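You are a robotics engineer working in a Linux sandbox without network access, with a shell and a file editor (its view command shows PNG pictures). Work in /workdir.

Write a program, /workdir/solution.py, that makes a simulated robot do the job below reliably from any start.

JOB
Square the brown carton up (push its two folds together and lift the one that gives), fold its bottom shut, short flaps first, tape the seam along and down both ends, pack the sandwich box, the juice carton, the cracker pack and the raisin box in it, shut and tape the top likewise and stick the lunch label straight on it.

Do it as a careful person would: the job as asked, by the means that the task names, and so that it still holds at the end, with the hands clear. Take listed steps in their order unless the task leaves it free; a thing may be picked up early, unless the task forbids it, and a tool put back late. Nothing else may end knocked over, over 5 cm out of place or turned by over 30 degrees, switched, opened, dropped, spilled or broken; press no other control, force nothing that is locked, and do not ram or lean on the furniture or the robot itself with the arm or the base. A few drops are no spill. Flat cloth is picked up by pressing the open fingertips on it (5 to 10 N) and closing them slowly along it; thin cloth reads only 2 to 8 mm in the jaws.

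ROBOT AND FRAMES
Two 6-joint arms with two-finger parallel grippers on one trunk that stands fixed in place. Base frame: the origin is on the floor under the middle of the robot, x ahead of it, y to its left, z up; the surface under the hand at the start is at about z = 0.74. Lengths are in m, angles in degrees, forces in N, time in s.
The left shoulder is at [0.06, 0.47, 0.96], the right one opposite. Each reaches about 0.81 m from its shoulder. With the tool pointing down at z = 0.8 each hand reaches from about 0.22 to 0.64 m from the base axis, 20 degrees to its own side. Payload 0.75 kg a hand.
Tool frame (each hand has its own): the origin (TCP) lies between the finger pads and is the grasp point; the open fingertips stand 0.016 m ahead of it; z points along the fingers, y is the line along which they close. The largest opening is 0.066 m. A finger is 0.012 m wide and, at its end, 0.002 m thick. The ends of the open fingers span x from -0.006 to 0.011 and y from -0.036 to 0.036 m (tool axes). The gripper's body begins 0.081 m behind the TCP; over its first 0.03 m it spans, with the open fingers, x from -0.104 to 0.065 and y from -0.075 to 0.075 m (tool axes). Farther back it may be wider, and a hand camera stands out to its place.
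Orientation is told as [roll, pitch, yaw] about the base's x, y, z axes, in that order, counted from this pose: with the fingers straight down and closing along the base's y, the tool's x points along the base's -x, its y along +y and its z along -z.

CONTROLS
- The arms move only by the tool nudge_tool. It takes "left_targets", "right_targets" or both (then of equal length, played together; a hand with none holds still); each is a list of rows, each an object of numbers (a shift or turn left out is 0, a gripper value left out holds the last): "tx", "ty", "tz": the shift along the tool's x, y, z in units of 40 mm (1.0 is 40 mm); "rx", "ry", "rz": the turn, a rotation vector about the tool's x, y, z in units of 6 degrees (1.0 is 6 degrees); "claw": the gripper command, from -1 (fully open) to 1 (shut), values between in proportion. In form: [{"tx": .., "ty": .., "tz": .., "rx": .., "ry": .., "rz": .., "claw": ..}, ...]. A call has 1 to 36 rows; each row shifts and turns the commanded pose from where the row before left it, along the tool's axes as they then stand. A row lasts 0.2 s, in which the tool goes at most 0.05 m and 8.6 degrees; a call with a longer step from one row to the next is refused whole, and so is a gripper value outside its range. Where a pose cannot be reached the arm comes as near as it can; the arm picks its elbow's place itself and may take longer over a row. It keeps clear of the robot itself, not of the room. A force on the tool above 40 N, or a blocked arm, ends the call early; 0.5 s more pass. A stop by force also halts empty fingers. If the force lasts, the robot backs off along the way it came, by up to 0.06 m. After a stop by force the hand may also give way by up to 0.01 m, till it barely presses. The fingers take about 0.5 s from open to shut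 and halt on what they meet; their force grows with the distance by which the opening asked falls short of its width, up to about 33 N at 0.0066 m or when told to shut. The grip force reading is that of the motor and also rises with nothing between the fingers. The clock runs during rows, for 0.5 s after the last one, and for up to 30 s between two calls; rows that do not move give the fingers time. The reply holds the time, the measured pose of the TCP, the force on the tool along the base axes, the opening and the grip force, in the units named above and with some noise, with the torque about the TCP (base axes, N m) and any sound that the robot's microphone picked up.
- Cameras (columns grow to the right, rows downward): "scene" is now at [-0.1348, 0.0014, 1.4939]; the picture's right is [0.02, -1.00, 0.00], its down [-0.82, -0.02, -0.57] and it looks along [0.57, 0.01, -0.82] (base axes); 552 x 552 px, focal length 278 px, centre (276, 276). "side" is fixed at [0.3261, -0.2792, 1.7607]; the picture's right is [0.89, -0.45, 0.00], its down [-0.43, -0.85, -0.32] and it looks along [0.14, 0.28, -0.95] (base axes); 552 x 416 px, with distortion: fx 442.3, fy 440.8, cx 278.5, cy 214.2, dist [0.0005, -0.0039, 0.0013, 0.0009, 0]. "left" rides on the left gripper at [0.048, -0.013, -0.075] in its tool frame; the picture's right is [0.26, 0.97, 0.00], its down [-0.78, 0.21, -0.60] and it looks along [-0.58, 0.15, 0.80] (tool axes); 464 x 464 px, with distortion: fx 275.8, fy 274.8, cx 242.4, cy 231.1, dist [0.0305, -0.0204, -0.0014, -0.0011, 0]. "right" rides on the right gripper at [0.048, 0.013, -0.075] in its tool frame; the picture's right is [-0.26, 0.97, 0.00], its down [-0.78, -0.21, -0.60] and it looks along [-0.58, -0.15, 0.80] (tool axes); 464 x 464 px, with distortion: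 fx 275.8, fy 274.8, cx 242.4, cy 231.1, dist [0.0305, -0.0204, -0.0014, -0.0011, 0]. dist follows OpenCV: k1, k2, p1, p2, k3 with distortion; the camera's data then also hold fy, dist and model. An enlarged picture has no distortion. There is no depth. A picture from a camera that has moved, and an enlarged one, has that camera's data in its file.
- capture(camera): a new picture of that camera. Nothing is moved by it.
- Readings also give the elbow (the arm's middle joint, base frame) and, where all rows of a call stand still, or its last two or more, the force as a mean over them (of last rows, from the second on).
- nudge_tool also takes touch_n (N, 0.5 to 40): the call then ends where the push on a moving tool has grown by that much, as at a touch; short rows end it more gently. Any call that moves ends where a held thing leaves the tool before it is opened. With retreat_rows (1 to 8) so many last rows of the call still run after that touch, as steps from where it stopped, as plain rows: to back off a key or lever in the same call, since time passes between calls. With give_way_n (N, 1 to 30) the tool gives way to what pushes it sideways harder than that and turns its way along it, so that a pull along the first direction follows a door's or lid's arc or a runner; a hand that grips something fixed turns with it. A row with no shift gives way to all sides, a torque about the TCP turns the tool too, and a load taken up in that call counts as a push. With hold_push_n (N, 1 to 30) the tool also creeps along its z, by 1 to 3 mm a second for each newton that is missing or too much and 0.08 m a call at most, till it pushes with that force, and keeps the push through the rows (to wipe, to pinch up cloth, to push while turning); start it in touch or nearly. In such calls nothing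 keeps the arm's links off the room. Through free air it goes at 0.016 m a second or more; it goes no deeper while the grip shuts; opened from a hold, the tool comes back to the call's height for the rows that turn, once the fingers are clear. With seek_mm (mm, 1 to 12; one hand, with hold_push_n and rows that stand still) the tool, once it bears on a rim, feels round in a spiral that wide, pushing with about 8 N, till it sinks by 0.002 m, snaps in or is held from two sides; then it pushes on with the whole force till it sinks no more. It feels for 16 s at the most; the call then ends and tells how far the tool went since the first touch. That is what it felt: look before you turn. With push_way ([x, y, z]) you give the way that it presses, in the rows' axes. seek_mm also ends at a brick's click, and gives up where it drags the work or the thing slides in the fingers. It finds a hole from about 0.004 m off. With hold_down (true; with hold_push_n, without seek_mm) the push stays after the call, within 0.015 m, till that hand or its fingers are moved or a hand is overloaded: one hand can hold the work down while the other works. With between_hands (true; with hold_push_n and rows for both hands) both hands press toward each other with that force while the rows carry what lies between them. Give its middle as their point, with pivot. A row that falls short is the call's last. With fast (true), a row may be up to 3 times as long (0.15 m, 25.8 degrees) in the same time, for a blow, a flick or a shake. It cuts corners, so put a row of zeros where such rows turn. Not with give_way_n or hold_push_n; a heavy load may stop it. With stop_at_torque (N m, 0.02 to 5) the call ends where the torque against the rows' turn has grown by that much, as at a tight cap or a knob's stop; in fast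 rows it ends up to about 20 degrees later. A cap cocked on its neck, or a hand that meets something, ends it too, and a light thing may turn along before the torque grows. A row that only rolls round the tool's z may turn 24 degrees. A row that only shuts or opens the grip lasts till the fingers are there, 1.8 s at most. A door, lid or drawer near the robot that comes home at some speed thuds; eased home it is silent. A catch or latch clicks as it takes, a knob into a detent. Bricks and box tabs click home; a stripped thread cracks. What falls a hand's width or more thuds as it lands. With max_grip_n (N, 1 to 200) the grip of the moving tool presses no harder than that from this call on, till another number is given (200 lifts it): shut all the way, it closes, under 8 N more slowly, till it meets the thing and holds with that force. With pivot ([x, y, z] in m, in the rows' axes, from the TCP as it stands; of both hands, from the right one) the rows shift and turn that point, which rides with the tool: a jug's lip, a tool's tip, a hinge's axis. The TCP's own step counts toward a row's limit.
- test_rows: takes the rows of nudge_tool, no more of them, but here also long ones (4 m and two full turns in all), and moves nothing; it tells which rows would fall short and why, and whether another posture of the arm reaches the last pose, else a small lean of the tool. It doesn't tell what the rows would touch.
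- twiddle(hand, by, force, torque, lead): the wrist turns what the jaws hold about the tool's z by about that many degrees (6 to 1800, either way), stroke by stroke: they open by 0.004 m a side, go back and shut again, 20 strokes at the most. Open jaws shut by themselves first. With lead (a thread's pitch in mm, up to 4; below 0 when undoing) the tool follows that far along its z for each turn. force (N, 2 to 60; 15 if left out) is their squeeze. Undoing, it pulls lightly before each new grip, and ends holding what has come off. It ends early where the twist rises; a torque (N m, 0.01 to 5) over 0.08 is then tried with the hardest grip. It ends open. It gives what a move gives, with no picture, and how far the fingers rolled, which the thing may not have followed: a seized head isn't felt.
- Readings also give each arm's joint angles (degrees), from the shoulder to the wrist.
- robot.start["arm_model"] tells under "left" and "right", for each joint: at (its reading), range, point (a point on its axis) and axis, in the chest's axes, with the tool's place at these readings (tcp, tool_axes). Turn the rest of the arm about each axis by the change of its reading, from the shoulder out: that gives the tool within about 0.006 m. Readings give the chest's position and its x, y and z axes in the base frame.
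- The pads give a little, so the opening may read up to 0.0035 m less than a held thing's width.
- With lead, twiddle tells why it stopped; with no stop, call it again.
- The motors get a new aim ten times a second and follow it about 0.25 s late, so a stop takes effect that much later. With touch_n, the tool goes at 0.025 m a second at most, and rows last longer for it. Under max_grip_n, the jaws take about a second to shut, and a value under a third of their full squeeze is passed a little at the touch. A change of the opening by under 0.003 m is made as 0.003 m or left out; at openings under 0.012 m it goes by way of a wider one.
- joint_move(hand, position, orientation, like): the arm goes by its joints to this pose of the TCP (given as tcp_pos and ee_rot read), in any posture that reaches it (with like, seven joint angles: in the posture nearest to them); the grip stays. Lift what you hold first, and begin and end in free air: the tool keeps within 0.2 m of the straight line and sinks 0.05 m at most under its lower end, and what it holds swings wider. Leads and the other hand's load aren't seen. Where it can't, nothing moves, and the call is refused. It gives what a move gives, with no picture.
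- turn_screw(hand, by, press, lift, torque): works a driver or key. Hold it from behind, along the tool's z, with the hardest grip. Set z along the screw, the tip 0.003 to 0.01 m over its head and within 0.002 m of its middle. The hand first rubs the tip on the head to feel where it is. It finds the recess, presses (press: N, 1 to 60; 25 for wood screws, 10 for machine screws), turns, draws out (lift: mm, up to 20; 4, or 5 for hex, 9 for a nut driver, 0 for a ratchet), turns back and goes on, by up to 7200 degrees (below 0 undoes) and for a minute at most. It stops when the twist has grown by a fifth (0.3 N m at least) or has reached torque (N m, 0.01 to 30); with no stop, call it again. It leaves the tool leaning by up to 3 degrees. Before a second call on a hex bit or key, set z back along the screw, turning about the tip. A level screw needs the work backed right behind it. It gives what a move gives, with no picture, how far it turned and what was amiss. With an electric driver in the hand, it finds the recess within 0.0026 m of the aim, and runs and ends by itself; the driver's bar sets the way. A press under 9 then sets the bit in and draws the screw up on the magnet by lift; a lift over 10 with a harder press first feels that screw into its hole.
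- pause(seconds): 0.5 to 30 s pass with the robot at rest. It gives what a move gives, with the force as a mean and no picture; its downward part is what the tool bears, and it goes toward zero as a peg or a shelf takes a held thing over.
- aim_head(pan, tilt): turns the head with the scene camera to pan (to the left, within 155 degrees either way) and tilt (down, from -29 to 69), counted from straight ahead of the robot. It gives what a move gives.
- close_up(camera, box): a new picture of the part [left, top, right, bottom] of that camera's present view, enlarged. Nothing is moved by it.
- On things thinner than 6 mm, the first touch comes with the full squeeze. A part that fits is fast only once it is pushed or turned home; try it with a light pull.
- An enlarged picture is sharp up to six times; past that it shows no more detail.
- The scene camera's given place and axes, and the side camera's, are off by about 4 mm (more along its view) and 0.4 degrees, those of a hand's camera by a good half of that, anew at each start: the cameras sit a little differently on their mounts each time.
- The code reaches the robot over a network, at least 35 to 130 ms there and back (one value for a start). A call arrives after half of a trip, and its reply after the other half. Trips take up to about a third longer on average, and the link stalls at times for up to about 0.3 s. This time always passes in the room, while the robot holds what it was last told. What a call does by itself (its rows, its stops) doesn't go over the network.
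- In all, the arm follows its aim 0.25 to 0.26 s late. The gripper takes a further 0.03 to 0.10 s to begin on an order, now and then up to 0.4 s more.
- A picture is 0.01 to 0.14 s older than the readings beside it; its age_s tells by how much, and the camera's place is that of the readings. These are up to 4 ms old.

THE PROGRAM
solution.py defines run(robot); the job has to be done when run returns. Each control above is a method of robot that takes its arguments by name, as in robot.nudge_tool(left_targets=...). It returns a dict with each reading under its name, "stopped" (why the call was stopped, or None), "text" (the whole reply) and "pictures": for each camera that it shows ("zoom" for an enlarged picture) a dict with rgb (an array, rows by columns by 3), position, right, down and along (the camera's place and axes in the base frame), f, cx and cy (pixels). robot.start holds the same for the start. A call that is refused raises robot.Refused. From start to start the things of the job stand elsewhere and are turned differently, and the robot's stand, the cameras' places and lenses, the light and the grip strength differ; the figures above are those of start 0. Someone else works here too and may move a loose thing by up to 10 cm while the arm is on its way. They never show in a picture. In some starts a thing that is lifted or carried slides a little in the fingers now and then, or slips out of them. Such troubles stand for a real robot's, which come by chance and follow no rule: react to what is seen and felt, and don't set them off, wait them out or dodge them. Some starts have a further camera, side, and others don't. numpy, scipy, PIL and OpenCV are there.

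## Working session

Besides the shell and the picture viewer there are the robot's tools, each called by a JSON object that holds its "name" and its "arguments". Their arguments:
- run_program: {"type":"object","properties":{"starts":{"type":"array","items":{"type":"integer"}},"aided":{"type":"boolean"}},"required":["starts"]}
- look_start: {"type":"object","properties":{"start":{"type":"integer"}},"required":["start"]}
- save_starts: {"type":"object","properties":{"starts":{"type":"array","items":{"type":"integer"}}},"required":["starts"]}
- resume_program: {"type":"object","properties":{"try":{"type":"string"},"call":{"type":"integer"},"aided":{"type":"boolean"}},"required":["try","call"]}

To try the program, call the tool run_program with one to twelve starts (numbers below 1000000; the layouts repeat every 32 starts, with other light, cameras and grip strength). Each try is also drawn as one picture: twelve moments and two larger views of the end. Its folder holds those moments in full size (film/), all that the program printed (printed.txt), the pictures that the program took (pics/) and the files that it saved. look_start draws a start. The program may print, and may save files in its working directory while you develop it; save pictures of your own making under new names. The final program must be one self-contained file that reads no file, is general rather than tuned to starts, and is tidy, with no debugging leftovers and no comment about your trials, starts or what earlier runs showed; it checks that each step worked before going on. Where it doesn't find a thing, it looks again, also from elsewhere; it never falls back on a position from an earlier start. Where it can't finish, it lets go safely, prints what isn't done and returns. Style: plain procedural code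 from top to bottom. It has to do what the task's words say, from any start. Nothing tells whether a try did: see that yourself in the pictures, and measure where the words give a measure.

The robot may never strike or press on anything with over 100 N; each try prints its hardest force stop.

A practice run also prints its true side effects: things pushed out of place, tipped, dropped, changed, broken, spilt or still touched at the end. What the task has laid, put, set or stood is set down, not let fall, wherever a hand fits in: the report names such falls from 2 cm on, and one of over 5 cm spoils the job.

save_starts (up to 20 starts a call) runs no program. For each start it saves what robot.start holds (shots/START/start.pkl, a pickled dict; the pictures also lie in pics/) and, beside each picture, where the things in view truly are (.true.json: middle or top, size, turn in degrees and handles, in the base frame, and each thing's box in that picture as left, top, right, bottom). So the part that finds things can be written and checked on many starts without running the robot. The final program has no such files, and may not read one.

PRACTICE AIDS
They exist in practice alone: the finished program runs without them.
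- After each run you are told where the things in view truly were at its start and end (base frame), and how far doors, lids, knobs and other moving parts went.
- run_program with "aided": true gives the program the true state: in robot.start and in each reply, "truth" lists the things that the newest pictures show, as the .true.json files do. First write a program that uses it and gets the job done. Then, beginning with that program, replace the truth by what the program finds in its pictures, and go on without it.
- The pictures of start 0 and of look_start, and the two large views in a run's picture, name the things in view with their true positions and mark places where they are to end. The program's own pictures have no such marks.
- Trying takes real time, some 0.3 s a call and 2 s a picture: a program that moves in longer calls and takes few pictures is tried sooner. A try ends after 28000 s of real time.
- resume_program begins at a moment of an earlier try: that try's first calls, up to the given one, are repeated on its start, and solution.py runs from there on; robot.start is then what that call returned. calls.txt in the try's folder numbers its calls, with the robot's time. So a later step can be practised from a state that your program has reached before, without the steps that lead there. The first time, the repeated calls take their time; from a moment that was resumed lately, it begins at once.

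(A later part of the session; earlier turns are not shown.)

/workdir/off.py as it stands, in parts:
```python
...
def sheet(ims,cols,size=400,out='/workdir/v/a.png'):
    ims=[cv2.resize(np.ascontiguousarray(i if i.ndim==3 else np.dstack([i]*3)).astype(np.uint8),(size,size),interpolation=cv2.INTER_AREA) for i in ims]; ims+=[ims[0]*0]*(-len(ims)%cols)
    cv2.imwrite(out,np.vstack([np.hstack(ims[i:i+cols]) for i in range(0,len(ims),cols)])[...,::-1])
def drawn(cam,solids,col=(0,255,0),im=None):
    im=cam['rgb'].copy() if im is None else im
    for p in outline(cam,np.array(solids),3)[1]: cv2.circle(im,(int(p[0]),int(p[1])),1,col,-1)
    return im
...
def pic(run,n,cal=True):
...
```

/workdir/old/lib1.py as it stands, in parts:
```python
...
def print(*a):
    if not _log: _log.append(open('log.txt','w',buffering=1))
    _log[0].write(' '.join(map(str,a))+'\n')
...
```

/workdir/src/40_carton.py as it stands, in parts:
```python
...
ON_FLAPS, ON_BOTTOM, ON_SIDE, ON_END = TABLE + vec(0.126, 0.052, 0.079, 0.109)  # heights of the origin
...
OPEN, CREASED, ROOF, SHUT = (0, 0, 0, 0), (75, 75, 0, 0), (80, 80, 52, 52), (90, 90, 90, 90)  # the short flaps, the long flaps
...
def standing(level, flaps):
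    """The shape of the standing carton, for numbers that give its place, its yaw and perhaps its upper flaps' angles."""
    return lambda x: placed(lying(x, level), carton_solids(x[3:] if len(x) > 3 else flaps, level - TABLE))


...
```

```bash
cd /workdir && cat src/55_tape.py src/60_pack.py src/80_run.py
```

```text
# ------------------------------------------------------------------- taping

GUN_POINTS = np.vstack([HANDLE[0], ROLL[0, ::3], ROLL[0, 1::3], drum(*ROLLER[:2], 0.014, -0.029, 0.029)[0, ::3]])
NOSE_DOWN = np.column_stack([-Z, X, -Y])


def hanging(droop_angle, across, lift):
    """The gun in the tool's axes, as it hangs from the fingers."""
    R = np.column_stack([vec(cosd(droop_angle), 0, sind(droop_angle)), -Y, vec(sind(droop_angle), 0, -cosd(droop_angle))])
    return vec(0, 0, 0.006) + R @ vec(0.053, 0.018 + across, 0.021 + lift), R


def gun_arc(gun):
    """The hand's way from the gun lying flat to the gun hanging free, its nose staying on the table at first."""
    grasps = [compose(gun, (vec(-0.053, -0.017, -0.005 + 0.02 * sind(lean)), rx(-lean) @ np.diag([1, -1, -1]))) for lean in (0, 4, 8, 12, 16)]
    grasp, nose = max(grasps, key=lambda pose: min(0.008, gap_to(placed(pose, GRIPPER), BODY))), gun[1][:, 0]
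    return [shifted(grasp, 0.22 * sind(a) * Z + 0.2 * (1 - cosd(a)) * nose) for a in range(0, 51, 10)] + [shifted(grasp, 0.24 * Z + 0.06 * nose)]


def take_gun():
    park("right")
    look_for_gun()
    way = gun_arc(S["at"]["gun"])
    approach("right", [shifted(way[0], 0.09 * Z)] + way, grip=0.066)
    go("right", shifted(way[0], 0.045 * Z))
    cam = hand_picture("right")
    gun = settle(cam, gun_parts(cam), S["at"]["gun"], (0.003, 0.003, 0))
    note("gun", (gun[0] - S["at"]["gun"][0]) * 1000, share(cam, colour(cam, "red"), placed(gun, HANDLE)))
    if norm(gun[0] - S["at"]["gun"][0]) > 0.02 or share(cam, colour(cam, "red"), placed(gun, HANDLE)) < 0.6:
        raise Trouble("the tape gun has been moved")
    note_gun(gun)
    way = gun_arc(gun)
    go("right", shifted(way[0], 0.035 * Z), grip=0.042, least=3)
    go("right", way[0], speed=0.06)
    width = jaws("right", 0, 6, max_grip_n=15)
    note("gun width", width)
    if not 0.015 < width < 0.027:
        raise Trouble("the fingers have missed the tape gun's handle")
    take_up("right", "gun", placed(hanging(44, 0, 0), GUN_POINTS), (0.42, vec(0.06, 0, 0.04)))
    del S["things"]["gun handle"]
    go("right", way[1:], speed=0.07)
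    jaws("right", 0, max_grip_n=200)


def gun_in_hand():
    """Hold the gun up before the head to see how it hangs in the fingers."""
    R = rz(-25) @ NOSE_DOWN
    approach("right", [compose((vec(0.2, -0.22, 0.93) - R @ ROLLER, R), inverse(hanging(44, 0, 0)))])
    cam, tool = head_picture(vec(0.2, -0.22, 1), 0.15), pose_of("right")
    strand = drum(*ROLLER[:2], ROLLER_RADIUS, -0.023, 0.025)
    strand[0, 14:22, :2] = 0.06, 0.045
    tape, solids = colour(cam, "tape"), np.concatenate([np.maximum(ROLL, (0.02, -1, -1)), strand])
    x, _ = best_of(lambda x: under(cam, tape - 0.3, placed(compose(tool, hanging(*x)), solids))[0], [vec(a, 0, 0.005) for a in (30, 44, 58)], (3, 0.004, 0.004))
    note("held", x, share(cam, tape, placed(compose(tool, hanging(*x)), solids)), width_of("right"))
    seen_gun(compose(tool, hanging(*x)))
    if share(cam, tape, placed(compose(tool, hanging(*x)), solids)) < 0.45 or not 28 < x[0] < 62:
        raise Trouble("the tape gun does not hang as it should")
    return hanging(*x)


def lay_gun():
    gun = S["at"]["gun"]
    way = gun_arc(shifted(gun, -0.006 * gun[1][:, 0]))[::-1]
    approach("right", way)
    go("right", way[1:3], speed=0.07)
    S["load"]["right"] = (0.0, np.zeros(3))
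    go("right", way[3:], speed=0.07)
    jaws("right", 0.042)
    let_go("right")
    note_gun(gun)
    step("right", 0.1 * Z)


def rolling(carton, held, along, height, lean, across=0.0):
    """The tool pose that has the gun's roller here, its handle leaning so far toward the near end."""
    R = ry(-lean) @ NOSE_DOWN
    return compose(carton, compose((vec(along, across, LID + height) - R @ ROLLER, R), inverse(held)))


def taping_way(carton, held):
    out, r = END + ROLLER_RADIUS, ROLLER_RADIUS
    return [rolling(carton, held, *at) for at in ((out + 0.015, 0, 0, -0.06), (out + 0.015, -0.043, 0), (out, r, 0), (0.05, r, 15), (-END, r, 25),
                                                  (-out, r, 55), (-out, -0.043, 63), (-out - 0.07, 0.005, 35))]


def bear_on(hand, pose, push):
    """Press at this pose and follow till the surface is met; returns how much farther it lies than thought."""
    way, depth = unit(push), 0.0
    for _ in range(2):
        go(hand, shifted(pose, depth * way), push=push, speed=0.03, least=3)
        depth += np.clip((placed(pose_of(hand), S["point"][hand]) - placed(aim_of(hand), S["point"][hand])) @ way, -0.008, 0.008)
        note("bear", round(depth * 1000, 1), force_on(hand))
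    go(hand, shifted(pose, depth * way), speed=0.03)
    return depth


def draw_tape(carton, held):
    """Hold the flaps shut with the left hand and roll the tape up the far end, along the seam and down the near end."""
    u, w = carton[1][:, 0], carton[1][:, 1]
    out, r, low = END + ROLLER_RADIUS, ROLLER_RADIUS, -0.043

    def at(along, height, lean):
        return rolling(carton, held, along, height, lean)

    approach("left", [across_seam(carton, 0, -0.04, 0.06), across_seam(carton, 0, -0.032)], grip=0)
    go("left", across_seam(carton, 0, -0.032), speed=0.05, push=-10 * Z)
    go("left", across_seam(carton, 0, -0.032), push=-20 * Z, least=3)
    watch("ruler")
    mark_carton(carton[0][2], LID + 0.03)
    S["point"]["right"] = placed(held, ROLLER)
    approach("right", taping_way(carton, held))
    go("right", at(out + 0.015, low, 0), speed=0.07)
    go("right", at(out, low, 0), speed=0.03)
    far = out - bear_on("right", at(out, low, 0), -9 * u)
    watch("touch")
    go("right", [at(far, -0.015, 0), at(far, r + 0.006, 0)], speed=0.035)
    go("right", at(END - 0.006, r + 0.003, 6), speed=0.02, push=-6 * Z - u, least=4)
    top = r - bear_on("right", at(END - 0.008, r, 8), -12 * Z)
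    go("right", at(0.05, top, 15), speed=0.04)
    watch("top")
    go("left", across_seam(carton, 0, -0.032, 0.006), push=0 * Z, least=2)
    go("left", across_seam(carton, 0.02, 0.045, 0.03))
    go("left", across_seam(carton, 0.02, 0.045), speed=0.05)
    go("left", across_seam(carton, 0.02, 0.045), push=-15 * Z, least=3)
    top -= bear_on("right", at(0.05, top, 15), -12 * Z)
    go("right", [at(0, top, 18), at(-END + 0.004, top, 22)], speed=0.04)
    go("right", at(-END, top, 50), push=-6 * Z)
    watch("edge")
    go("right", at(-out - 0.008, r + 0.003, 58), speed=0.03, push=-2 * Z)
    go("right", at(-out - 0.008, -0.004, 63), speed=0.03, push=0 * Z)
    near = bear_on("right", at(-out, -0.004, 63), 10 * u) - out
    watch("wall")
    go("right", at(near, low, 63), speed=0.03)
    watch("down")
    go("right", at(-out - 0.01, low + 0.002, 60), speed=0.04, push=0 * Z)
    go("right", [at(-out - 0.07, 0.005, 35), at(-out - 0.07, 0.065, 20)], speed=0.06)
    S["point"]["right"] = 0.016 * Z
    go("left", across_seam(carton, 0.02, 0.045, 0.03), push=0 * Z)
    step("left", 0.05 * Z + 0.05 * w)


def tape_seam(level):
    carton, angles = see_carton(level, (85, 85, 70, 70), -30, flaps=True)
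    if min(angles[2:]) > 75:
        tape_pictures(carton)
        return True
    take_gun()
    draw_tape(carton, gun_in_hand())
    lay_gun()


# ------------------------------------------------------------------ packing

# Per pack: its place along and across the carton and the height it rests at; how far from its middle it is held;
# the lean of the fingers on it, and its own tilt lengthwise and sideways as it is set down.
STOWAGE = {"sandwich box": (0.056, -0.002, 0.008, 0.045, 20, 8, 20), "juice carton": (-0.056, -0.003, 0.008, 0.042, 24, 8, -20),
           "cracker pack": (0, -0.008, 0.008, 0.034, 24, 8, 0), "raisin box": (0, -0.03, 0.036, 0.017, 24, 4, 0)}


def pack_grasp(name, offset, lean):
    """The tool in the axes of a pack whose y runs along it."""
    return tip_at(vec(0, -offset, PACKS[name][1][2] / 2 - 0.014), axes(-cosd(lean) * Z - sind(lean) * Y, x=Y))


def stowing_way(carton, name):
    along, across, rest, offset, lean, tilt, roll = STOWAGE[name]
    corners, way = (CORNERS - 0.5) * PACKS[name][1][[1, 0, 2]], []
    for out, rolled, height in ((0.5, 0.5, 0.198), (0.5, 0.5, rest + 0.1), (0.9, 1, rest + 0.04), (1, 1, rest + 0.012), (1, 1, rest)):
        R = ry(-roll * rolled) @ rx(-tilt)
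        middle = vec(along * out, across, TABLE - ON_BOTTOM + height - (corners @ R[2]).min())
        way.append(compose(carton, compose((middle, R), pack_grasp(name, offset, lean))))
    return way


def easiest_grasp(name, pose, kinds):
    """The effort, and the tool in the pack's axes, of the best of these kinds of grasp from either end."""
    def effort(grasp):
        tool = compose(pose, grasp)
        return strain("left", [shifted(tool, 0.06 * Z), tool], name) + norm(rotvec(tool[1].T @ axes(0.4 * X - Z, x=-X))) / 100

    grasp = min((compose((0 * Z, rz(yaw)), pack_grasp(name, *kind)) for yaw in (90, -90) for kind in kinds), key=effort)
    return effort(grasp), grasp


def look_for_pack(name):
    last = S["at"][name][0]

    def find(cam):
        return find_pack(cam, name, last, 0.03) or find_pack(cam, name, last, 0.14) or find_pack(cam, name, vec(0.38, 0.2), 0.34)

    note_pack(name, seek(name, find, "left", last, 0.2))
    return S["at"][name]


def take_pack(name, grasp):
    sides, pose = PACKS[name][1], S["at"][name]
    tool = compose(pose, grasp)
    approach("left", [shifted(tool, 0.06 * Z), tool], grip=0.066)
    go("left", shifted(tool, 0.03 * Z), speed=0.07)
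    cam = hand_picture("left")
    own, solid = pack_mask(cam, name, pose[0]), block(0 * X, sides)
    near = settle(cam, [(own - 0.3, solid)], pose)
    note("pack", (near[0] - pose[0]) * 1000, numbers_of(near)[2] - numbers_of(pose)[2], share(cam, own, placed(near, solid)))
    if norm(near[0] - pose[0]) > 0.025 or share(cam, own, placed(near, solid)) < 0.55:
        raise Trouble(f"the {name} has been moved")
    tool = compose(near, grasp)
    go("left", shifted(tool, 0.025 * Z), grip=min(sides[1] + 0.022, 0.066), speed=0.05)
    go("left", tool, speed=0.06)
    width = jaws("left", 0, 4)
    note("width", width)
    if not sides[2] - 0.006 < width < sides[1] + 0.005:
        raise Trouble(f"the fingers have missed the {name}")
    take_up("left", name, placed(inverse(grasp), lattice(-sides / 2, sides / 2)))
    step("left", 0.03 * Z, speed=0.05)
    step("left", 0.05 * Z)


def bring_nearer(name):
    """Take a pack that lies awkwardly in whatever way is easiest, and set it down on a free place."""
    sides, offset = PACKS[name][1], STOWAGE[name][3]
    grasp = easiest_grasp(name, S["at"][name], [(s * offset / 2, lean) for s in (-1, 0, 1) for lean in (5, 20, 35, 50)])[1]

    def cost(x):
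        pose, ground = lying(x, TABLE + sides[2] / 2), footprint(x, sides[:2] / 2)
        room = crowding(ground, 0.02, (name,)) + lack(ground[:, 0].min() - S["edge"], 0.03)
        return 4 * room + strain("left", [compose(pose, grasp)], name) + easiest_grasp(name, pose, [STOWAGE[name][3:5]])[0]

    spots = [vec(x, y, yaw) for x in (0.3, 0.37, 0.44, 0.51) for y in (0.2, 0.28, 0.36, 0.44) for yaw in range(0, 360, 45)]
    pose = lying(best_place(cost, min(spots, key=cost), (0.02, 0.02, 10)), TABLE + sides[2] / 2)
    take_pack(name, grasp)
    tool = compose(pose, grasp)
    approach("left", [shifted(tool, 0.07 * Z), tool])
    go("left", tool, speed=0.06)
    jaws("left", 0.066)
    let_go("left")
    note_pack(name, pose)
    step("left", 0.07 * Z)


def share_inside(cam, carton, name):
    """How much of the pack's colour shows in the open carton, against the size of the pack's top."""
    length, breadth, _ = PACKS[name][1]
    inside = placed(carton, block(-0.01 * Z, (0.2, 0.14, 0.06)))
    return under(cam, colour(cam, PACKS[name][0]), inside)[0] / under(cam, colour(cam, "red"), placed(carton, block(0 * Z, (breadth, length, 0))))[1]


def pack(name):
    carton = see_carton(ON_BOTTOM, OPEN, 75)
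    if S["holding"] != name:
        inside = share_inside(head_picture(carton[0], 0.16), carton, name)
        note("inside", name, inside)
        if name not in S["things"] and inside > 0.06:
            return True
        effort, grasp = easiest_grasp(name, look_for_pack(name), [STOWAGE[name][3:5]])
        note("grasps", effort)
        if effort > 20:
            return bring_nearer(name)
        take_pack(name, grasp)
    way = stowing_way(carton, name)
    approach("left", way)
    go("left", way[1:3], speed=0.08)
    go("left", way[3:], speed=0.04)
    watch("stowed")
    st("left")
    jaws("left", width_of("left") + 0.01)
    let_go("left")
    go("left", [shifted(way[3], 0.01 * Z), way[2], way[1], shifted(way[1], 0.07 * Z)], speed=0.08)


# ---------------------------------------------------------------- labelling

LABEL_ACROSS = -0.032


def on_label(along, across, height, pitch):
    return tip_at(vec(along, across, height), axes(cosd(pitch) * X - sind(pitch) * Z, x=Y))


def labelling_way(carton):
    """The label's free end is set down first, and the rest is laid back from there."""
    arc = [(0.057 - 0.102 * cosd(a), 0.102 * sind(a) + 0.009, pitch) for a, pitch in ((35, 34), (25, 36), (15, 38), (7, 40), (0, 42))]
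    return [compose(carton, on_label(along, LABEL_ACROSS, LID + height, pitch)) for along, height, pitch in [(-0.021, 0.105, 33), (-0.021, 0.075, 33)] + arc]


def take_label():
    look_for_feeder()
    label = S["at"]["label"]
    a, grasp = label[1][:, 0], compose(label, on_label(-0.046, 0, 0, 33))
    approach("right", [shifted(grasp, 0.05 * Z - 0.03 * a), grasp], grip=0.036)
    go("right", shifted(grasp, 0.02 * Z - 0.03 * a), speed=0.06)
    cam = hand_picture("right")
    near = settle(cam, label_parts(cam), label)
    note("label", (near[0] - label[0]) * 1000, numbers_of(near)[2] - numbers_of(label)[2], share(cam, colour(cam, "green"), placed(near, LABEL_BAND)))
    if norm(near[0] - label[0]) > 0.02 or share(cam, colour(cam, "green"), placed(near, LABEL_BAND)) < 0.3:
        raise Trouble("the label has been moved")
    grasp = compose((near[0], label[1]), on_label(-0.046, 0, 0, 33))
    go("right", [shifted(grasp, -0.025 * a), grasp], speed=0.04)
    jaws("right", 0, 4)
    take_up("right", "label", lattice((-0.038, -0.06, 0.016), (0.038, 0.06, 0.12)))
    go("right", [shifted(grasp, 0.02 * Z), shifted(grasp, 0.05 * Z - 0.01 * a)], speed=0.03)
    step("right", 0.09 * Z - 0.03 * a, speed=0.05)
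    watch("peeled")


def stick_label():
    carton = see_carton(ON_BOTTOM, SHUT, -30)
    u, yaw = carton[1][:, 0], S["carton"][2]
    label = find_label(head_picture(carton[0] + LID * Z, 0.15), carton[0] + LID * Z, 0.12, yaw + np.arange(-30, 31, 15))
    if label is not None:
        note("label at", numbers_of(compose(inverse(carton), label)))
        return True
    if S["holding"] != "label":
        take_label()
    way = labelling_way(carton)
    approach("right", way)
    go("right", way[1], speed=0.04)
    go("right", way[2:], speed=0.03)
    watch("laid")
    hold = [across_seam(carton, 0.015, LABEL_ACROSS - 0.015, height) for height in (0.05, 0.003)]
    approach("left", hold, grip=0)
    go("left", hold[1], speed=0.05)
    go("left", hold[1], push=-10 * Z, least=3)
    jaws("right", 0.012)
    let_go("right")
    step("right", -0.03 * u, speed=0.03)
    step("right", 0.05 * Z - 0.03 * u)
    watch("let go")
    go("left", hold[0], push=0 * Z)
    park("left")
    rub_label(carton)


def rub_label(carton):
    """Smooth the label down with the open fingertips, from its middle to either end."""
    for opening in (0.052, 0.018):
        for end in (-0.052, 0.052):
            way = [compose(carton, tip_at(vec(along, LABEL_ACROSS, LID + height), axes(sind(28) * X - cosd(28) * Z, x=-X)))
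                   for along, height in ((0, 0.03), (0, 0.003), (end, 0.003), (end, 0.03))]
            approach("right", way, grip=opening)
            go("right", way[1], speed=0.05)
            go("right", way[1], push=-8 * Z, least=2)
            go("right", way[2], speed=0.04)
            go("right", way[3], push=0 * Z)


# ------------------------------------------------------------------ the job

def withdraw():
    """After a mishap: free both hands, raise them, and put the tape gun back."""
    if S["holding"] not in (None, "label"):
        hand = next(iter(S["held"]))
        if width_of(hand) < 0.008:
            let_go(hand)
    for hand in HANDS:
        S["point"][hand] = 0.016 * Z
        try:
            wake(hand)
            if hand not in S["held"]:
                jaws(hand, min(width_of(hand) + 0.015, 0.066), max_grip_n=200)
            step(hand, 0.05 * Z - 0.02 * aim_of(hand)[1][:, 2], push=0 * Z, speed=0.06)
        except (Trouble, S["robot"].Refused):
            take_stock(hand)
    if S["holding"] == "gun":
        lay_gun()
    park(*HANDS)


def see_to(step_of_job, *arguments):
    """Repeat a step till it is seen to be done; each round looks first and acts only if it has to."""
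    why = "it does not come out right"
    for _ in range(6):
        try:
            if step_of_job(*arguments):
                return
        except (Trouble, S["robot"].Refused) as trouble:
            why = trouble
            note("TROUBLE", trouble)
            try:
                withdraw()
            except (Trouble, S["robot"].Refused):
                for hand in HANDS:
                    take_stock(hand)
    raise Trouble(why)


def get_ready():
    if "carton" not in S:
        calibrate()
    survey()
    return True


JOB = [("find the things", get_ready),
       ("square the carton up", square_up),
       ("stand it bottom up", stand_bottom_up),
       ("fold the short bottom flaps", fold_short_flaps, ON_FLAPS),
       ("turn it for taping", turn_for_taping, ON_FLAPS),
       ("fold the long bottom flaps", fold_long_flaps, ON_FLAPS),
       ("tape the bottom", tape_seam, ON_FLAPS),
       ("lay it on its end", lay_on_end),
       ("stand it upright", stand_upright),
       *[("pack the " + name, pack, name) for name in PACKS],
       ("fold the short top flaps", fold_short_flaps, ON_BOTTOM),
       ("turn it for taping", turn_for_taping, ON_BOTTOM),
       ("fold the long top flaps", fold_long_flaps, ON_BOTTOM),
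       ("tape the top", tape_seam, ON_BOTTOM),
       ("stick the label on", stick_label)]


def run(robot):
    begin(robot)
    for k, (_, *step_of_job) in enumerate(JOB):
        try:
            see_to(*step_of_job)
        except Trouble as trouble:
            print(f"Stopped, since {trouble}. Not done:", "; ".join(name for name, *_ in JOB[k:]))
            return
    print("The carton is packed, taped and labelled.")
```

```bash
cd /workdir && cat dev.py mk.sh lg.sh ed.py off.py dr.sh; cat dry.py | head -80; ls runs | tail -8
```

```text
# ---- development helpers
import pickle, json, time, traceback, warnings, os
warnings.filterwarnings('ignore')
np.set_printoptions(precision=3, suppress=True, linewidth=200)
_log=[]; TR={}; RESUME=None; UNTIL=None; WATCH=True
def note(*a):
    if not _log: _log.append(open('log.txt','w',buffering=1))
    _log[0].write(f"[{S.get('n',0)}] "+' '.join(f'{v:.3f}' if isinstance(v,(float,np.floating)) else str(v) for v in a)+'\n')
_call=call
def call(name,**k):
    S['n']=S.get('n',0)+1
    r=_call(name,**k); _truth(r)
    if r.get('stopped'): note('STOP',r['stopped'][:130])
    for line in r.get('text','').split('\n'):
        if 'out of reach' in line or 'sound' in line or 'heard' in line or 'microphone' in line: note(line[:150])
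    if name in('nudge_tool','pause','joint_move'): S.setdefault('rec',[]).append((S['n'],dict(S['sent']),dict(S['aim']),{k:v for k,v in r.items() if k not in('text','pictures','truth')}))
    for c,p in (r.get('pictures') or {}).items():
        if name in('close_up','capture'): S.setdefault('pics',{})[S['n']]=(dict({k:v for k,v in p.items() if k!='rgb'},cam=c),r.get('truth'),{h:read_joints(h) for h in HANDS})
    return r
def _truth(r):
    t=r.get('truth')
    if t:
        for x in (t['things'] if isinstance(t,dict) else t): TR[x['name'].replace('brown carton ','')]=dict(x,n=S.get('n',0))
def st(*hs):
    for h in hs or HANDS:
        p,R=pose_of(h); a=aim_of(h)
        note(f" {h[0]} p{p.round(3)} d{((p-a[0])*1000).round(1)} a{norm(rotvec(R.T@a[1])):.1f} F{force_on(h)} w{width_of(h)} q{np.round(read_joints(h)).astype(int)}")
def tr():
    if 'brown carton' not in TR: return ''
    c=TR['brown carton']; n=max(x['n'] for x in TR.values())
    s=' '.join(f"{''.join(w[0] for w in k.split())}={t['now']:.0f}" for k,t in sorted(TR.items()) if 'now' in t and t['n']>=n and abs(t['now'])>0.9 and k not in('back wall',))
    m=(vec(*c['centre'])+TR['back wall']['centre'])/2 if 'back wall' in TR else vec(*c['centre'])
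    return f"| m{m} y{c.get('yaw')} t{c.get('tilt')} {s}"
def watch(tag):
    if WATCH:
        head_picture(vec(*S['carton'][:2],0.84),0.22); note(' ',tag,tr(),'F',force_on('left').round(),force_on('right').round())
def seen(tag,x,miss,level=None):
    note('seen',tag,x,miss,tr())
def seen_gun(pose):
    g=TR.get('red tape gun')
    if g: note('  gun err',((pose[0]-g['centre'])*1000).round(),'tilt',g['tilt'],round(90-np.degrees(np.arccos(abs(pose[1][2,0])))))
def tape_pictures(carton):
    head_picture(carton[0]+LID*Z,0.14)
_see_to=see_to
def see_to(f,*a):
    k=S['job']=S.get('job',-1)+1
    if UNTIL is not None and k>=UNTIL: raise Trouble('until')
    pickle.dump(({n:v for n,v in S.items() if n not in('robot','rec','pics')},TR),open(f'ck{k}.pkl','wb'))
    note(f"== {k} {f.__name__} {' '.join(v for v in a if isinstance(v,str))} t={S['reading'].get('clock',0):.0f} cpu={time.process_time():.0f}")
    _see_to(f,*a)
_begin=begin
def begin(robot):
    _begin(robot)
    if RESUME:
        s,t=pickle.load(open(f'/workdir/runs/{RESUME[0]}/ck{RESUME[1]}.pkl','rb')); S.update(s); TR.update(t); S['job']-=1
        del JOB[:RESUME[1]]
_run=run
def run(robot):
    try: _run(robot)
    except Exception: note(traceback.format_exc()[-900:])
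    note(f"== end t={S['reading'].get('clock',0):.0f} cpu={time.process_time():.0f}")
    pickle.dump((S.get('rec'),S.get('pics'),(S['head'],S['offset'],S['mount'])),open('rec.pkl','wb'))
#!/bin/bash
# mk.sh 'python settings' : dev build
cd /workdir; cat src/[0-8]*.py dev.py > solution.py; echo "$1" >> solution.py; python3 -m py_compile solution.py && echo built
#!/bin/bash
# lg.sh run fromjob [width]
d=$(ls -d /workdir/runs/*${1} | tail -1); awk "/== ${2:-0} /{f=1} f" $d/log.txt | sed -E 's/  */ /g; s/\[ /[/g; s/ \]/]/g; s/([^0-9])0\.([0-9])/\1.\2/g; s/([0-9])\.0?([] ])/\1\2/g; s/([0-9][0-9]\.[0-9])[0-9]+/\1/g' | cut -c1-${3:-190}
def sub(f,a,b):
    f='/workdir/src/'+[x for x in __import__('os').listdir('/workdir/src') if x.startswith(str(f))][0]
    s=open(f).read(); assert a in s,(f,a); open(f,'w').write(s.replace(a,b))
def between(f,a,b,new):
    f='/workdir/src/'+[x for x in __import__('os').listdir('/workdir/src') if x.startswith(str(f))][0]
    s=open(f).read(); i=s.index(a); j=s.index(b,i) if b else len(s); open(f,'w').write(s[:i]+new+s[j:])
import pickle,sys,glob,time,warnings
warnings.filterwarnings('ignore')
for f in sorted(glob.glob('/workdir/src/[0-8]*.py')): exec(open(f).read())
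np.set_printoptions(precision=4,suppress=True,linewidth=200)
def note(*a): print(*a)
def data(s):
    return pickle.load(open(sorted(glob.glob(f'/workdir/runs/05[46]_start{s}/data.pkl')+glob.glob(f'/workdir/runs/057_start{s}/data.pkl'))[-1],'rb'))
def calibrated(D,tag):
    p=dict(D[tag][0]); head,offset,mount=D['cal']
    return hand_camera(p,offset[p['hand']],mount[p['hand']]) if 'hand' in p else remounted(p,head)
def sheet(ims,cols,size=400,out='/workdir/v/a.png'):
    ims=[cv2.resize(np.ascontiguousarray(i if i.ndim==3 else np.dstack([i]*3)).astype(np.uint8),(size,size),interpolation=cv2.INTER_AREA) for i in ims]; ims+=[ims[0]*0]*(-len(ims)%cols)
    cv2.imwrite(out,np.vstack([np.hstack(ims[i:i+cols]) for i in range(0,len(ims),cols)])[...,::-1])
def drawn(cam,solids,col=(0,255,0),im=None):
    im=cam['rgb'].copy() if im is None else im
    for p in outline(cam,np.array(solids),3)[1]: cv2.circle(im,(int(p[0]),int(p[1])),1,col,-1)
    return im
import functools
@functools.lru_cache(None)
def rec(run): return pickle.load(open(f'/workdir/runs/{run}/rec.pkl','rb'))
def pic(run,n,cal=True):
    _,pics,(head,offset,mount)=rec(run); p,t,q=pics[n]; p=dict(p); k=sorted(pics).index(n)
    files=[f for f in sorted(glob.glob(f'/workdir/runs/{run}/pics/*.png')) if '/000_' not in f]
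    assert len(files)==len(pics),(len(files),len(pics))
    p['rgb']=cv2.imread(files[k])[...,::-1].copy(); c=p['cam']
    if cal: p=hand_camera(dict(p,hand=c,joints=q[c]),offset[c],mount[c]) if c in HANDS else remounted(p,head)
    p['T']={x['name'].replace('brown carton ',''):x for x in (t['things'] if isinstance(t,dict) else t or [])}
    return p
(python3 dry.py 0 1 2 3 4 5 6 7 > /tmp/a.txt 2>&1 &  python3 dry.py 8 9 10 11 12 13 14 15 > /tmp/b.txt 2>&1; wait); cat /tmp/a.txt /tmp/b.txt | sed 's/  */ /g' | grep -E "${1:-layout|\{|<|TROU|Error|File}" | tr '\n' '|' | sed 's/|---/\n/g; s/ ; / /g; s/\[ /[/g; s/ \]/]/g'
exec(open('/workdir/drylib.py').read())
for s in map(int,sys.argv[1:]):
    setup(s); t0=time.time()
    print('--- layout',s,S['carton'][:3])
    for k,(name,f,*a) in enumerate(JOB):
        if k==0: continue
        NOW['k']=k
        try:
            f(*a)
            if f is pack and a[0] in S['things']: f(*a)
            while k==1 and S['things']['carton'][1][2]<0.4: n=len(OUT); f(*a); del OUT[n:]
        except Trouble as e: OUT.append(f'TROUBLE {e} '+'<'.join(fr.name for fr in traceback.extract_tb(e.__traceback__)[::-1][:4])); let_go('left'); let_go('right')
        if OUT: print(k,' ; '.join(OUT)); OUT.clear()
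    print('clock',round(S['reading']['clock']),'cpu',round(time.time()-t0))
056_start6
056_start7
056_start8
056_start9
057_start13
058_start13
058_start4
059_start4
```

```bash
cd /workdir && ./lg.sh 059_start4 2 170
```

```text
[91] == 2 stand_bottom_up t=171 cpu=6
[92] seen tube [.388 -.018 -92.3 86.6] .079 | m[.384 -.024 .819] y-92 t0 rw=91
[92] seen on flaps [.341 -.022 -92.4] .245 | m[.384 -.024 .819] y-92 t0 rw=91
[92] place [.36 -.01 -102] .230
[102] clamped | m[.387 -.021 .819] y-93 t0 lw=91 rw=91 F [-3 14 1] [-5 -14 2]
[104] rolled | m[.357 -.01 .907] y-100 t90 lw=88 rw=88 F [-6 12 2] [-0 -10 3]
[106] down | m[.357 -.01 .867] y-101 t90 lw=88 rw=88 F [-4 14 5] [-7 -14 6]
[115] seen tube [.409 -.014 -104.0 95.2] .173 | m[.352 -.009 .866] y-101 t90 lw=88 rw=88
[115] seen on flaps [.357 -.01 -101.8] .093 | m[.352 -.009 .866] y-101 t90 lw=88 rw=88
[115] == 3 fold_short_flaps t=216 cpu=8
[116] seen standing [.358 -.008 -101.2 1.774 75 -3.589 3.752] .071 | m[.352 -.009 .866] y-101 t90 lw=88 rw=88
[121] creasing | m[.354 -.006 .866] y-102 t90 lbf=130 lw=88 rbf=135 rw=88 F [-0 0 4] [1 -1 5]
[126] seen standing [.361 -.005 -102.7 75 75 -4.185 4.808] .056 | m[.354 -.006 .866] y-102 t90 lbf=78 lw=88 rbf=82 rw=88
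[126] == 4 turn_for_taping t=248 cpu=9
[127] seen standing [.36 -.005 -103.3] .074 | m[.354 -.006 .866] y-102 t90 lbf=78 lw=88 rbf=82 rw=88
[127] place [.29 -.03 -17.5] .750
[130] flap .002
[135] seen standing [.31 -.028 -16.9] .065 | m[.306 -.029 .866] y-20 t90 fbf=1 lbf=78 rbf=81
[135] place [.29 -.03 -17.5] .750
[138] flap .002
[143] seen standing [.309 -.035 -17.8] .063 | m[.305 -.035 .866] y-21 t90 lbf=78 rbf=81
[143] place [.29 -.03 -17.5] .750
[146] flap .002
[151] seen standing [.309 -.036 -17.5] .065 | m[.305 -.036 .866] y-20 t90 lbf=77 rbf=81
[151] place [.29 -.03 -17.5] .750
[151] == 5 fold_long_flaps t=315 cpu=14
[152] seen standing [.309 -.036 -17.5 75 75 -1.973 .117] .062 | m[.305 -.036 .866] y-20 t90 lbf=77 rbf=81
[160] 48 | m[.303 -.045 .866] y-22 t90 bbf=29 btf=-5 fbf=6 ftf=6 lbf=81 lw=88 rbf=87 F [-9 23 19] [-3 -9 26]
[169] 40 | m[.306 -.036 .866] y-22 t90 bbf=90 btf=2 fbf=39 lbf=90 lw=87 rbf=90 F [-2 2 5] [-1 -1 10]
[180] seen standing [.318 -.041 -20.7 80 80 75.2 61.0] .057 | m[.305 -.04 .866] y-23 t90 fbf=52 ftf=1 lbf=89 rbf=89
[180] == 6 tape_seam t=381 cpu=16
[181] seen standing [.317 -.04 -20.7 85 85 68.6 60.1] .056 | m[.305 -.04 .866] y-23 t90 fbf=52 ftf=1 lbf=89 rbf=89
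[186] gun [-2.437 -5.625 0] .920
[189] gun width .022
[193] held [50 -.002 .001] .642 .021
[193] gun err [-3 -5 -1] tilt 94 84
[197] ruler | m[.305 -.039 .866] y-23 t90 bbf=90 fbf=90 lbf=90 lw=87 rbf=90 rw=87 F [3 -1 24] [3 3 -2]
[201] bear 8.000 [15.5 7 -.7]
[202] bear 16.0 [17.3 7.5 -.6]
[204] touch | m[.305 -.039 .866] y-23 t90 bbf=90 fbf=90 lbf=90 lw=87 rbf=90 rw=87 F [0 -1 24] [18 8 -2]
[205] heard: rip, rip
[206] heard: rip
[207] bear -7.100 [4.7 5.8 14]
[208] bear -7.400 [-6.3 -4.7 2.1]
[210] heard: rip
[211] top | m[.305 -.038 .866] y-23 t90 bbf=90 fbf=90 lbf=90 lw=87 rbf=90 rw=87 F [1 -1 24] [6 6 11]
[216] bear -.600 [1.8 .4 5.4]
[217] bear -.500 [0 -4.1 0]
[219] heard: rip, rip, rip, rip
[221] edge | m[.305 -.038 .866] y-23 t90 bbf=90 btf=3 fbf=90 lbf=90 lw=87 rbf=90 rw=87 F [1 -1 17] [2 -12 -4]
[222] right hand out of reach, approached as far as the arm can: row 8 (row 8: the arm would meet the robot's body; short by .005 m and 1 degrees)
[222] TROUBLE a hand was stopped: out of reach
[230] TROUBLE it found no way there; nothing moved
[235] heard: snap
[242] seen standing [.317 -.04 -20.6 85 85 90 90] .065 | m[.305 -.039 .866] y-23 t90 fbf=90 lbf=90 rbf=90 rw=87
[243] == 7 lay_on_end t=474 cpu=18
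[244] seen taped [.311 -.04 -19.5] .056 | m[.305 -.039 .866] y-23 t90 fbf=90 lbf=90 rbf=90 rw=87
[244] seen on end [.325 -.047 -19.2] .122 | m[.305 -.039 .866] y-23 t90 fbf=90 lbf=90 rbf=90 rw=87
[244] place [.415 .06 -8.5] .390
[254] clamped | m[.309 -.041 .866] y-20 t90 bbf=90 fbf=90 lbf=90 lw=87 rbf=90 rw=87 F [0 14 2] [-4 -15 -6]
[256] rolled | m[.412 .058 .926] y-74 t92 bbf=90 fbf=90 lbf=90 lw=87 rbf=90 rw=87 F [-7 13 3] [-9 -17 2]
[258] down | m[.413 .057 .853] y-98 t91 bbf=90 fbf=90 lbf=90 lw=87 rbf=90 rw=87 F [-7 13 8] [-10 -16 6]
[267] seen taped [.398 .069 -8.357] .098 | m[.404 .058 .849] y81 t87 ltf=1 lw=87
[267] seen on end [.41 .061 -8.717] .167 | m[.404 .058 .849] y81 t87 ltf=1 lw=87
[267] place [.415 .06 -8.5] .000
[277] clamped | m[.409 .068 .849] y84 t87 bbf=90 fbf=90 lbf=90 ltf=1 lw=87 rbf=90 F [-5 12 5] [-5 -14 -1]
[279] rolled | m[.393 .065 .913] y170 t89 bbf=90 btf=2 fbf=90 ftf=2 lbf=90 ltf=1 lw=87 rbf=90 F [-6 13 1] [-9 -16 4]
[281] down | m[.393 .065 .835] y169 t89 bbf=90 btf=2 fbf=90 ftf=2 lbf=90 ltf=1 lw=87 rbf=90 F [-6 13 3] [-9 -15 4]
[290] seen taped [.396 .066 -9.731] .088 | m[.392 .065 .792] y169 t90 btf=2 rw=87
[290] seen on end [.411 .059 -10.1] .176 | m[.392 .065 .792] y169 t90 btf=2 rw=87
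[290] place [.415 .06 -8.5] .000
[300] clamped | m[.388 .063 .792] y168 t90 bbf=90 btf=8 fbf=90 ftf=8 ltf=1 rbf=90 rw=87 F [-3 9 2] [-4 -10 -0]
[302] rolled | m[.329 .069 .929] y19 t91 bbf=90 btf=11 fbf=90 ftf=10 ltf=1 rbf=90 rw=87 F [-6 10 2] [-9 -13 2]
[304] down | m[.333 .067 .849] y99 t93 bbf=90 btf=11 fbf=90 ftf=10 ltf=1 rbf=90 rw=87 F [-6 11 3] [-7 -12 6]
[313] seen taped [.391 .061 -4.509] .156 | m[.33 .065 .849] y82 t93 bbf=90 btf=1 rbf=90 rw=87
[313] seen on end [.405 .056 -6.73] .091 | m[.33 .065 .849] y82 t93 bbf=90 btf=1 rbf=90 rw=87
[313] == 8 stand_upright t=612 cpu=21
[314] seen on end [.405 .056 -6.717] .093 | m[.33 .065 .849] y82 t93 bbf=90 btf=1 rbf=90 rw=87
[314] seen upright [.392 .064 -5.383] .146 | m[.33 .065 .849] y82 t93 bbf=90 btf=1 rbf=90 rw=87
[314] place [.32 .02 -111] .640
[317] flap .000
[319] righted | m[.355 .061 .849] y72 t93 bbf=90 fbf=90 ftf=1 lbf=90 lw=87 rbf=90 rw=87 F [1 -0 6] [0 1 0]
[323] seen on end [.39 .015 -99.5] .163 | m[.354 .061 .849] y72 t93 bbf=90 fbf=90 rbf=90 rw=87
[323] seen upright [.429 .078 -147.5] .296 | m[.354 .061 .849] y72 t93 bbf=90 fbf=90 rbf=90 rw=87
[323] TROUBLE the carton does not lie as it should
[330] seen on end [.389 .015 -99.7] .165 | m[.354 .061 .849] y72 t93 bbf=90 fbf=90 rbf=90 rw=87
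[330] seen upright [.429 .078 -147.5] .297 | m[.354 .061 .849] y72 t93 bbf=90 fbf=90 rbf=90 rw=87
[330] TROUBLE the carton does not lie as it should
[337] seen on end [.39 .015 -99.6] .164 | m[.354 .061 .849] y72 t93 bbf=90 fbf=90 rbf=90 rw=87
[337] seen upright [.429 .078 -147.5] .295 | m[.354 .061 .849] y72 t93 bbf=90 fbf=90 rbf=90 rw=87
[337] TROUBLE the carton does not lie as it should
[344] seen on end [.39 .016 -99.6] .164 | m[.354 .061 .849] y72 t93 bbf=90 fbf=90 rbf=90 rw=87
[344] seen upright [.429 .078 -147.5] .296 | m[.354 .061 .849] y72 t93 bbf=90 fbf=90 rbf=90 rw=87
[344] TROUBLE the carton does not lie as it should
[351] seen on end [.39 .015 -99.8] .164 | m[.354 .061 .849] y72 t93 bbf=90 fbf=90 rbf=90 rw=87
[351] seen upright [.429 .078 -147.5] .295 | m[.354 .061 .849] y72 t93 bbf=90 fbf=90 rbf=90 rw=87
[351] TROUBLE the carton does not lie as it should
[357] == end t=676 cpu=24
```

```bash
cd /workdir && cat drylib.py; ls runs/059_start4; ls runs/059_start4/pics | wc -l
```

```text
# offline run of the planner on the true layouts, with the seeing mocked
import sys,glob,time,warnings,traceback
warnings.filterwarnings('ignore')
for f in sorted(glob.glob('/workdir/src/[0-8]*.py')): exec(compile(open(f).read(),f,'exec'))
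import lay,pickle
np.set_printoptions(precision=3,suppress=True,linewidth=200)
EDGE={10:0.35,6:0.296}
OUT=[]
def note(*a):
    if a[0]=='place': OUT.append(f"{a[1]} {a[2]}")
    if a[0]=='grasps': OUT.append(str(round(a[1],1)))
watch=seen=seen_gun=tape_pictures=st=lambda *a:None
class Fake:
    class Refused(Exception): pass
    def __getattr__(s,name):
        def f(**k):
            r=dict(S['reading']); r.update(stopped=None,text='')
            rows=max(len(k.get('left_targets',[])),len(k.get('right_targets',[]))); r['clock']+=rows*0.2+0.6+k.get('seconds',0)
            for h in HANDS:
                q=S['aim'][h]-S['offset'][h]; p,R=forward(h,q)
                r[h+'_joint angles']=np.insert(q,2,0); r[h+'_tcp_pos']=p; r[h+'_ee_rot']=Rotation.from_matrix(R@DOWN).as_euler('xyz',degrees=True)
            return r
        return f
head_picture=hand_picture=lambda *a:None
standing=lambda level,up:(level,up)
NOW={}
def fit_carton(cam,shape,start):
    x=np.array(start,float); k=NOW['k']
    if shape is as_tube: x[3]=2 if k==1 else 90; return x,0
    if shape is on_end: return x,(0 if k==8 else 1)
    if len(x)>4: x[3:]=(75,75,52,52) if k in(6,16) else 0
    return x,(1 if k in(2,8) else 0)
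find_flat_carton=lambda:(S['carton'][:3],None)
settle=lambda cam,parts,pose,*a:pose
gun_parts=label_parts=colour=pack_mask=lambda *a:np.zeros(1)
share=lambda *a:1; share_inside=lambda *a:0; under=lambda *a:(0,1)
look_for_gun=look_for_feeder=lambda:None
seek=lambda name,*a:S['at'][name]
find_label=lambda *a:None
_bo=best_of; best_of=lambda *a:_bo(*a) if len(a)>3 else (vec(44,0,0),1)
def jaws(hand,opening,rows=3,**o): return 0.02 if o.get('max_grip_n')==15 else 0.04 if hand=='left' else 0.003
_route=route
def route(hand,a,b):
    r=_route(hand,a,b); g=min(clearance(hand,q) for q in r); lim=min(0.012,clearance(hand,a)-0.005,clearance(hand,b)-0.005)
    if g<lim or g<0: OUT.append(f"<{hand} gap {g:.3f} ends {clearance(hand,a):.3f} {clearance(hand,b):.3f}>")
    return r
def truth(s):
    T=lay.things(s)
    for f in glob.glob(f'/workdir/runs/05[46]_start{34 if s==2 else s}/data.pkl'):
        t=pickle.load(open(f,'rb'))['label'][1]; t=t if isinstance(t,dict) and 'things' not in t else {x['name']:x for x in t}
        for n,x in t.items(): T.setdefault(n,x)
    return T
def setup(s):
    T=truth(s); f=Fake(); f.start=pickle.load(open(f'/workdir/shots/{s}/start.pkl','rb')); S.clear(); NOW.clear(); begin(f)
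    c=T['brown carton']; S['carton']=np.r_[c['centre'][:2]+0.075*heading(c['yaw'])[:2],c['yaw']]; S['edge']=EDGE.get(s,0.24)
    mark("back", (vec(max(0.58, S["edge"] + 0.34, footprint(S["carton"], FLAT)[:, 0].max() + 0.01), 0, TABLE), np.eye(3)), (0, -0.22), (0.3, 0.21, 0.27))
    for n in PACKS: note_pack(n,(vec(*T[n]['centre']),rz(T[n]['yaw'])))
    a, b = S["at"]["sandwich box"][0], S["at"]["raisin box"][0]
    mark("tray", lying([*(a + b)[:2] / 2, atand(*(a - b)[1::-1])], TABLE), (-0.148, -0.085, 0), (0.152, 0.085, 0.01))
    g=T.get('red tape gun',dict(centre=[0.33,-0.36,0.769],yaw=-88)); note_gun((vec(*g['centre']),rz(g['yaw'])))
    l=T['lunch label']; S['at']['label']=(vec(*l['centre']),rz(l['yaw']+90)); mark("feeder", S["at"]["label"], (-0.057, -0.06, -0.075), (0.086, 0.06, 0.001))
def explain(cost,x):
    global lack
    L=[]; l0=lack
    def lack(room,wanted):
        v=l0(room,wanted)
        if v>1.5:
            fs=[f for f in traceback.extract_stack()[:-1] if '/src/' in f.filename and f.name not in('strains','<genexpr>')]
            fr=sys._getframe(1); loc=fr.f_locals; what=''
            if fr.f_code.co_name=='crowding':
                what=min(S['things'].items(),key=lambda nb:gap_to(loc['points'],[nb[1]]) if nb[0] not in loc['but'] else 1)[0]; loc=fr.f_back.f_locals
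            elif fr.f_code.co_name=='strain': what='stretch' if wanted==0.015 else 'ease' if wanted==0.005 else 'body'
            L.append(f"{loc.get('hand','')[:1]} {what} {room*1000:.0f}")
        return v
    cost(x); lack=l0
    return L
_bp=best_place
def best_place(cost,wish,steps):
    x=_bp(cost,wish,steps)
    if len(x)>1:
        e=explain(cost,x)
        if e: OUT.append('{'+', '.join(e)+'}')
    else: OUT.pop()
    return x
calls.txt
ck0.pkl
ck1.pkl
ck2.pkl
ck3.pkl
ck4.pkl
ck5.pkl
ck6.pkl
ck7.pkl
ck8.pkl
film
film.png
log.txt
pics
printed.txt
rec.pkl
solution.py
174
```

```bash
cd /workdir && cat > t1.py <<'E'
exec(open('off.py').read())
R='059_start4'
ims=[]
for n,shape,x in ((267,on_end,(.41,.061,-8.7)),(242,standing(ON_FLAPS,SHUT),(.311,-.04,-19.5)),(180,standing(ON_FLAPS,ROOF),(.305,-.04,-23)),(116,standing(ON_FLAPS,OPEN),(.352,-.009,-101)),(313,on_end,(.405,.056,-6.7)),(290,standing(ON_BOTTOM,OPEN),(.392,.065,-11))):
    c=pic(R,n); print(c['rgb'].shape)
    ims.append(drawn(c,shape(np.array(x))))
sheet(ims,3,520)
E
python3 t1.py
```

```text
(552, 552, 3)
(552, 552, 3)
(552, 552, 3)
(552, 552, 3)
(552, 552, 3)
(552, 552, 3)
```

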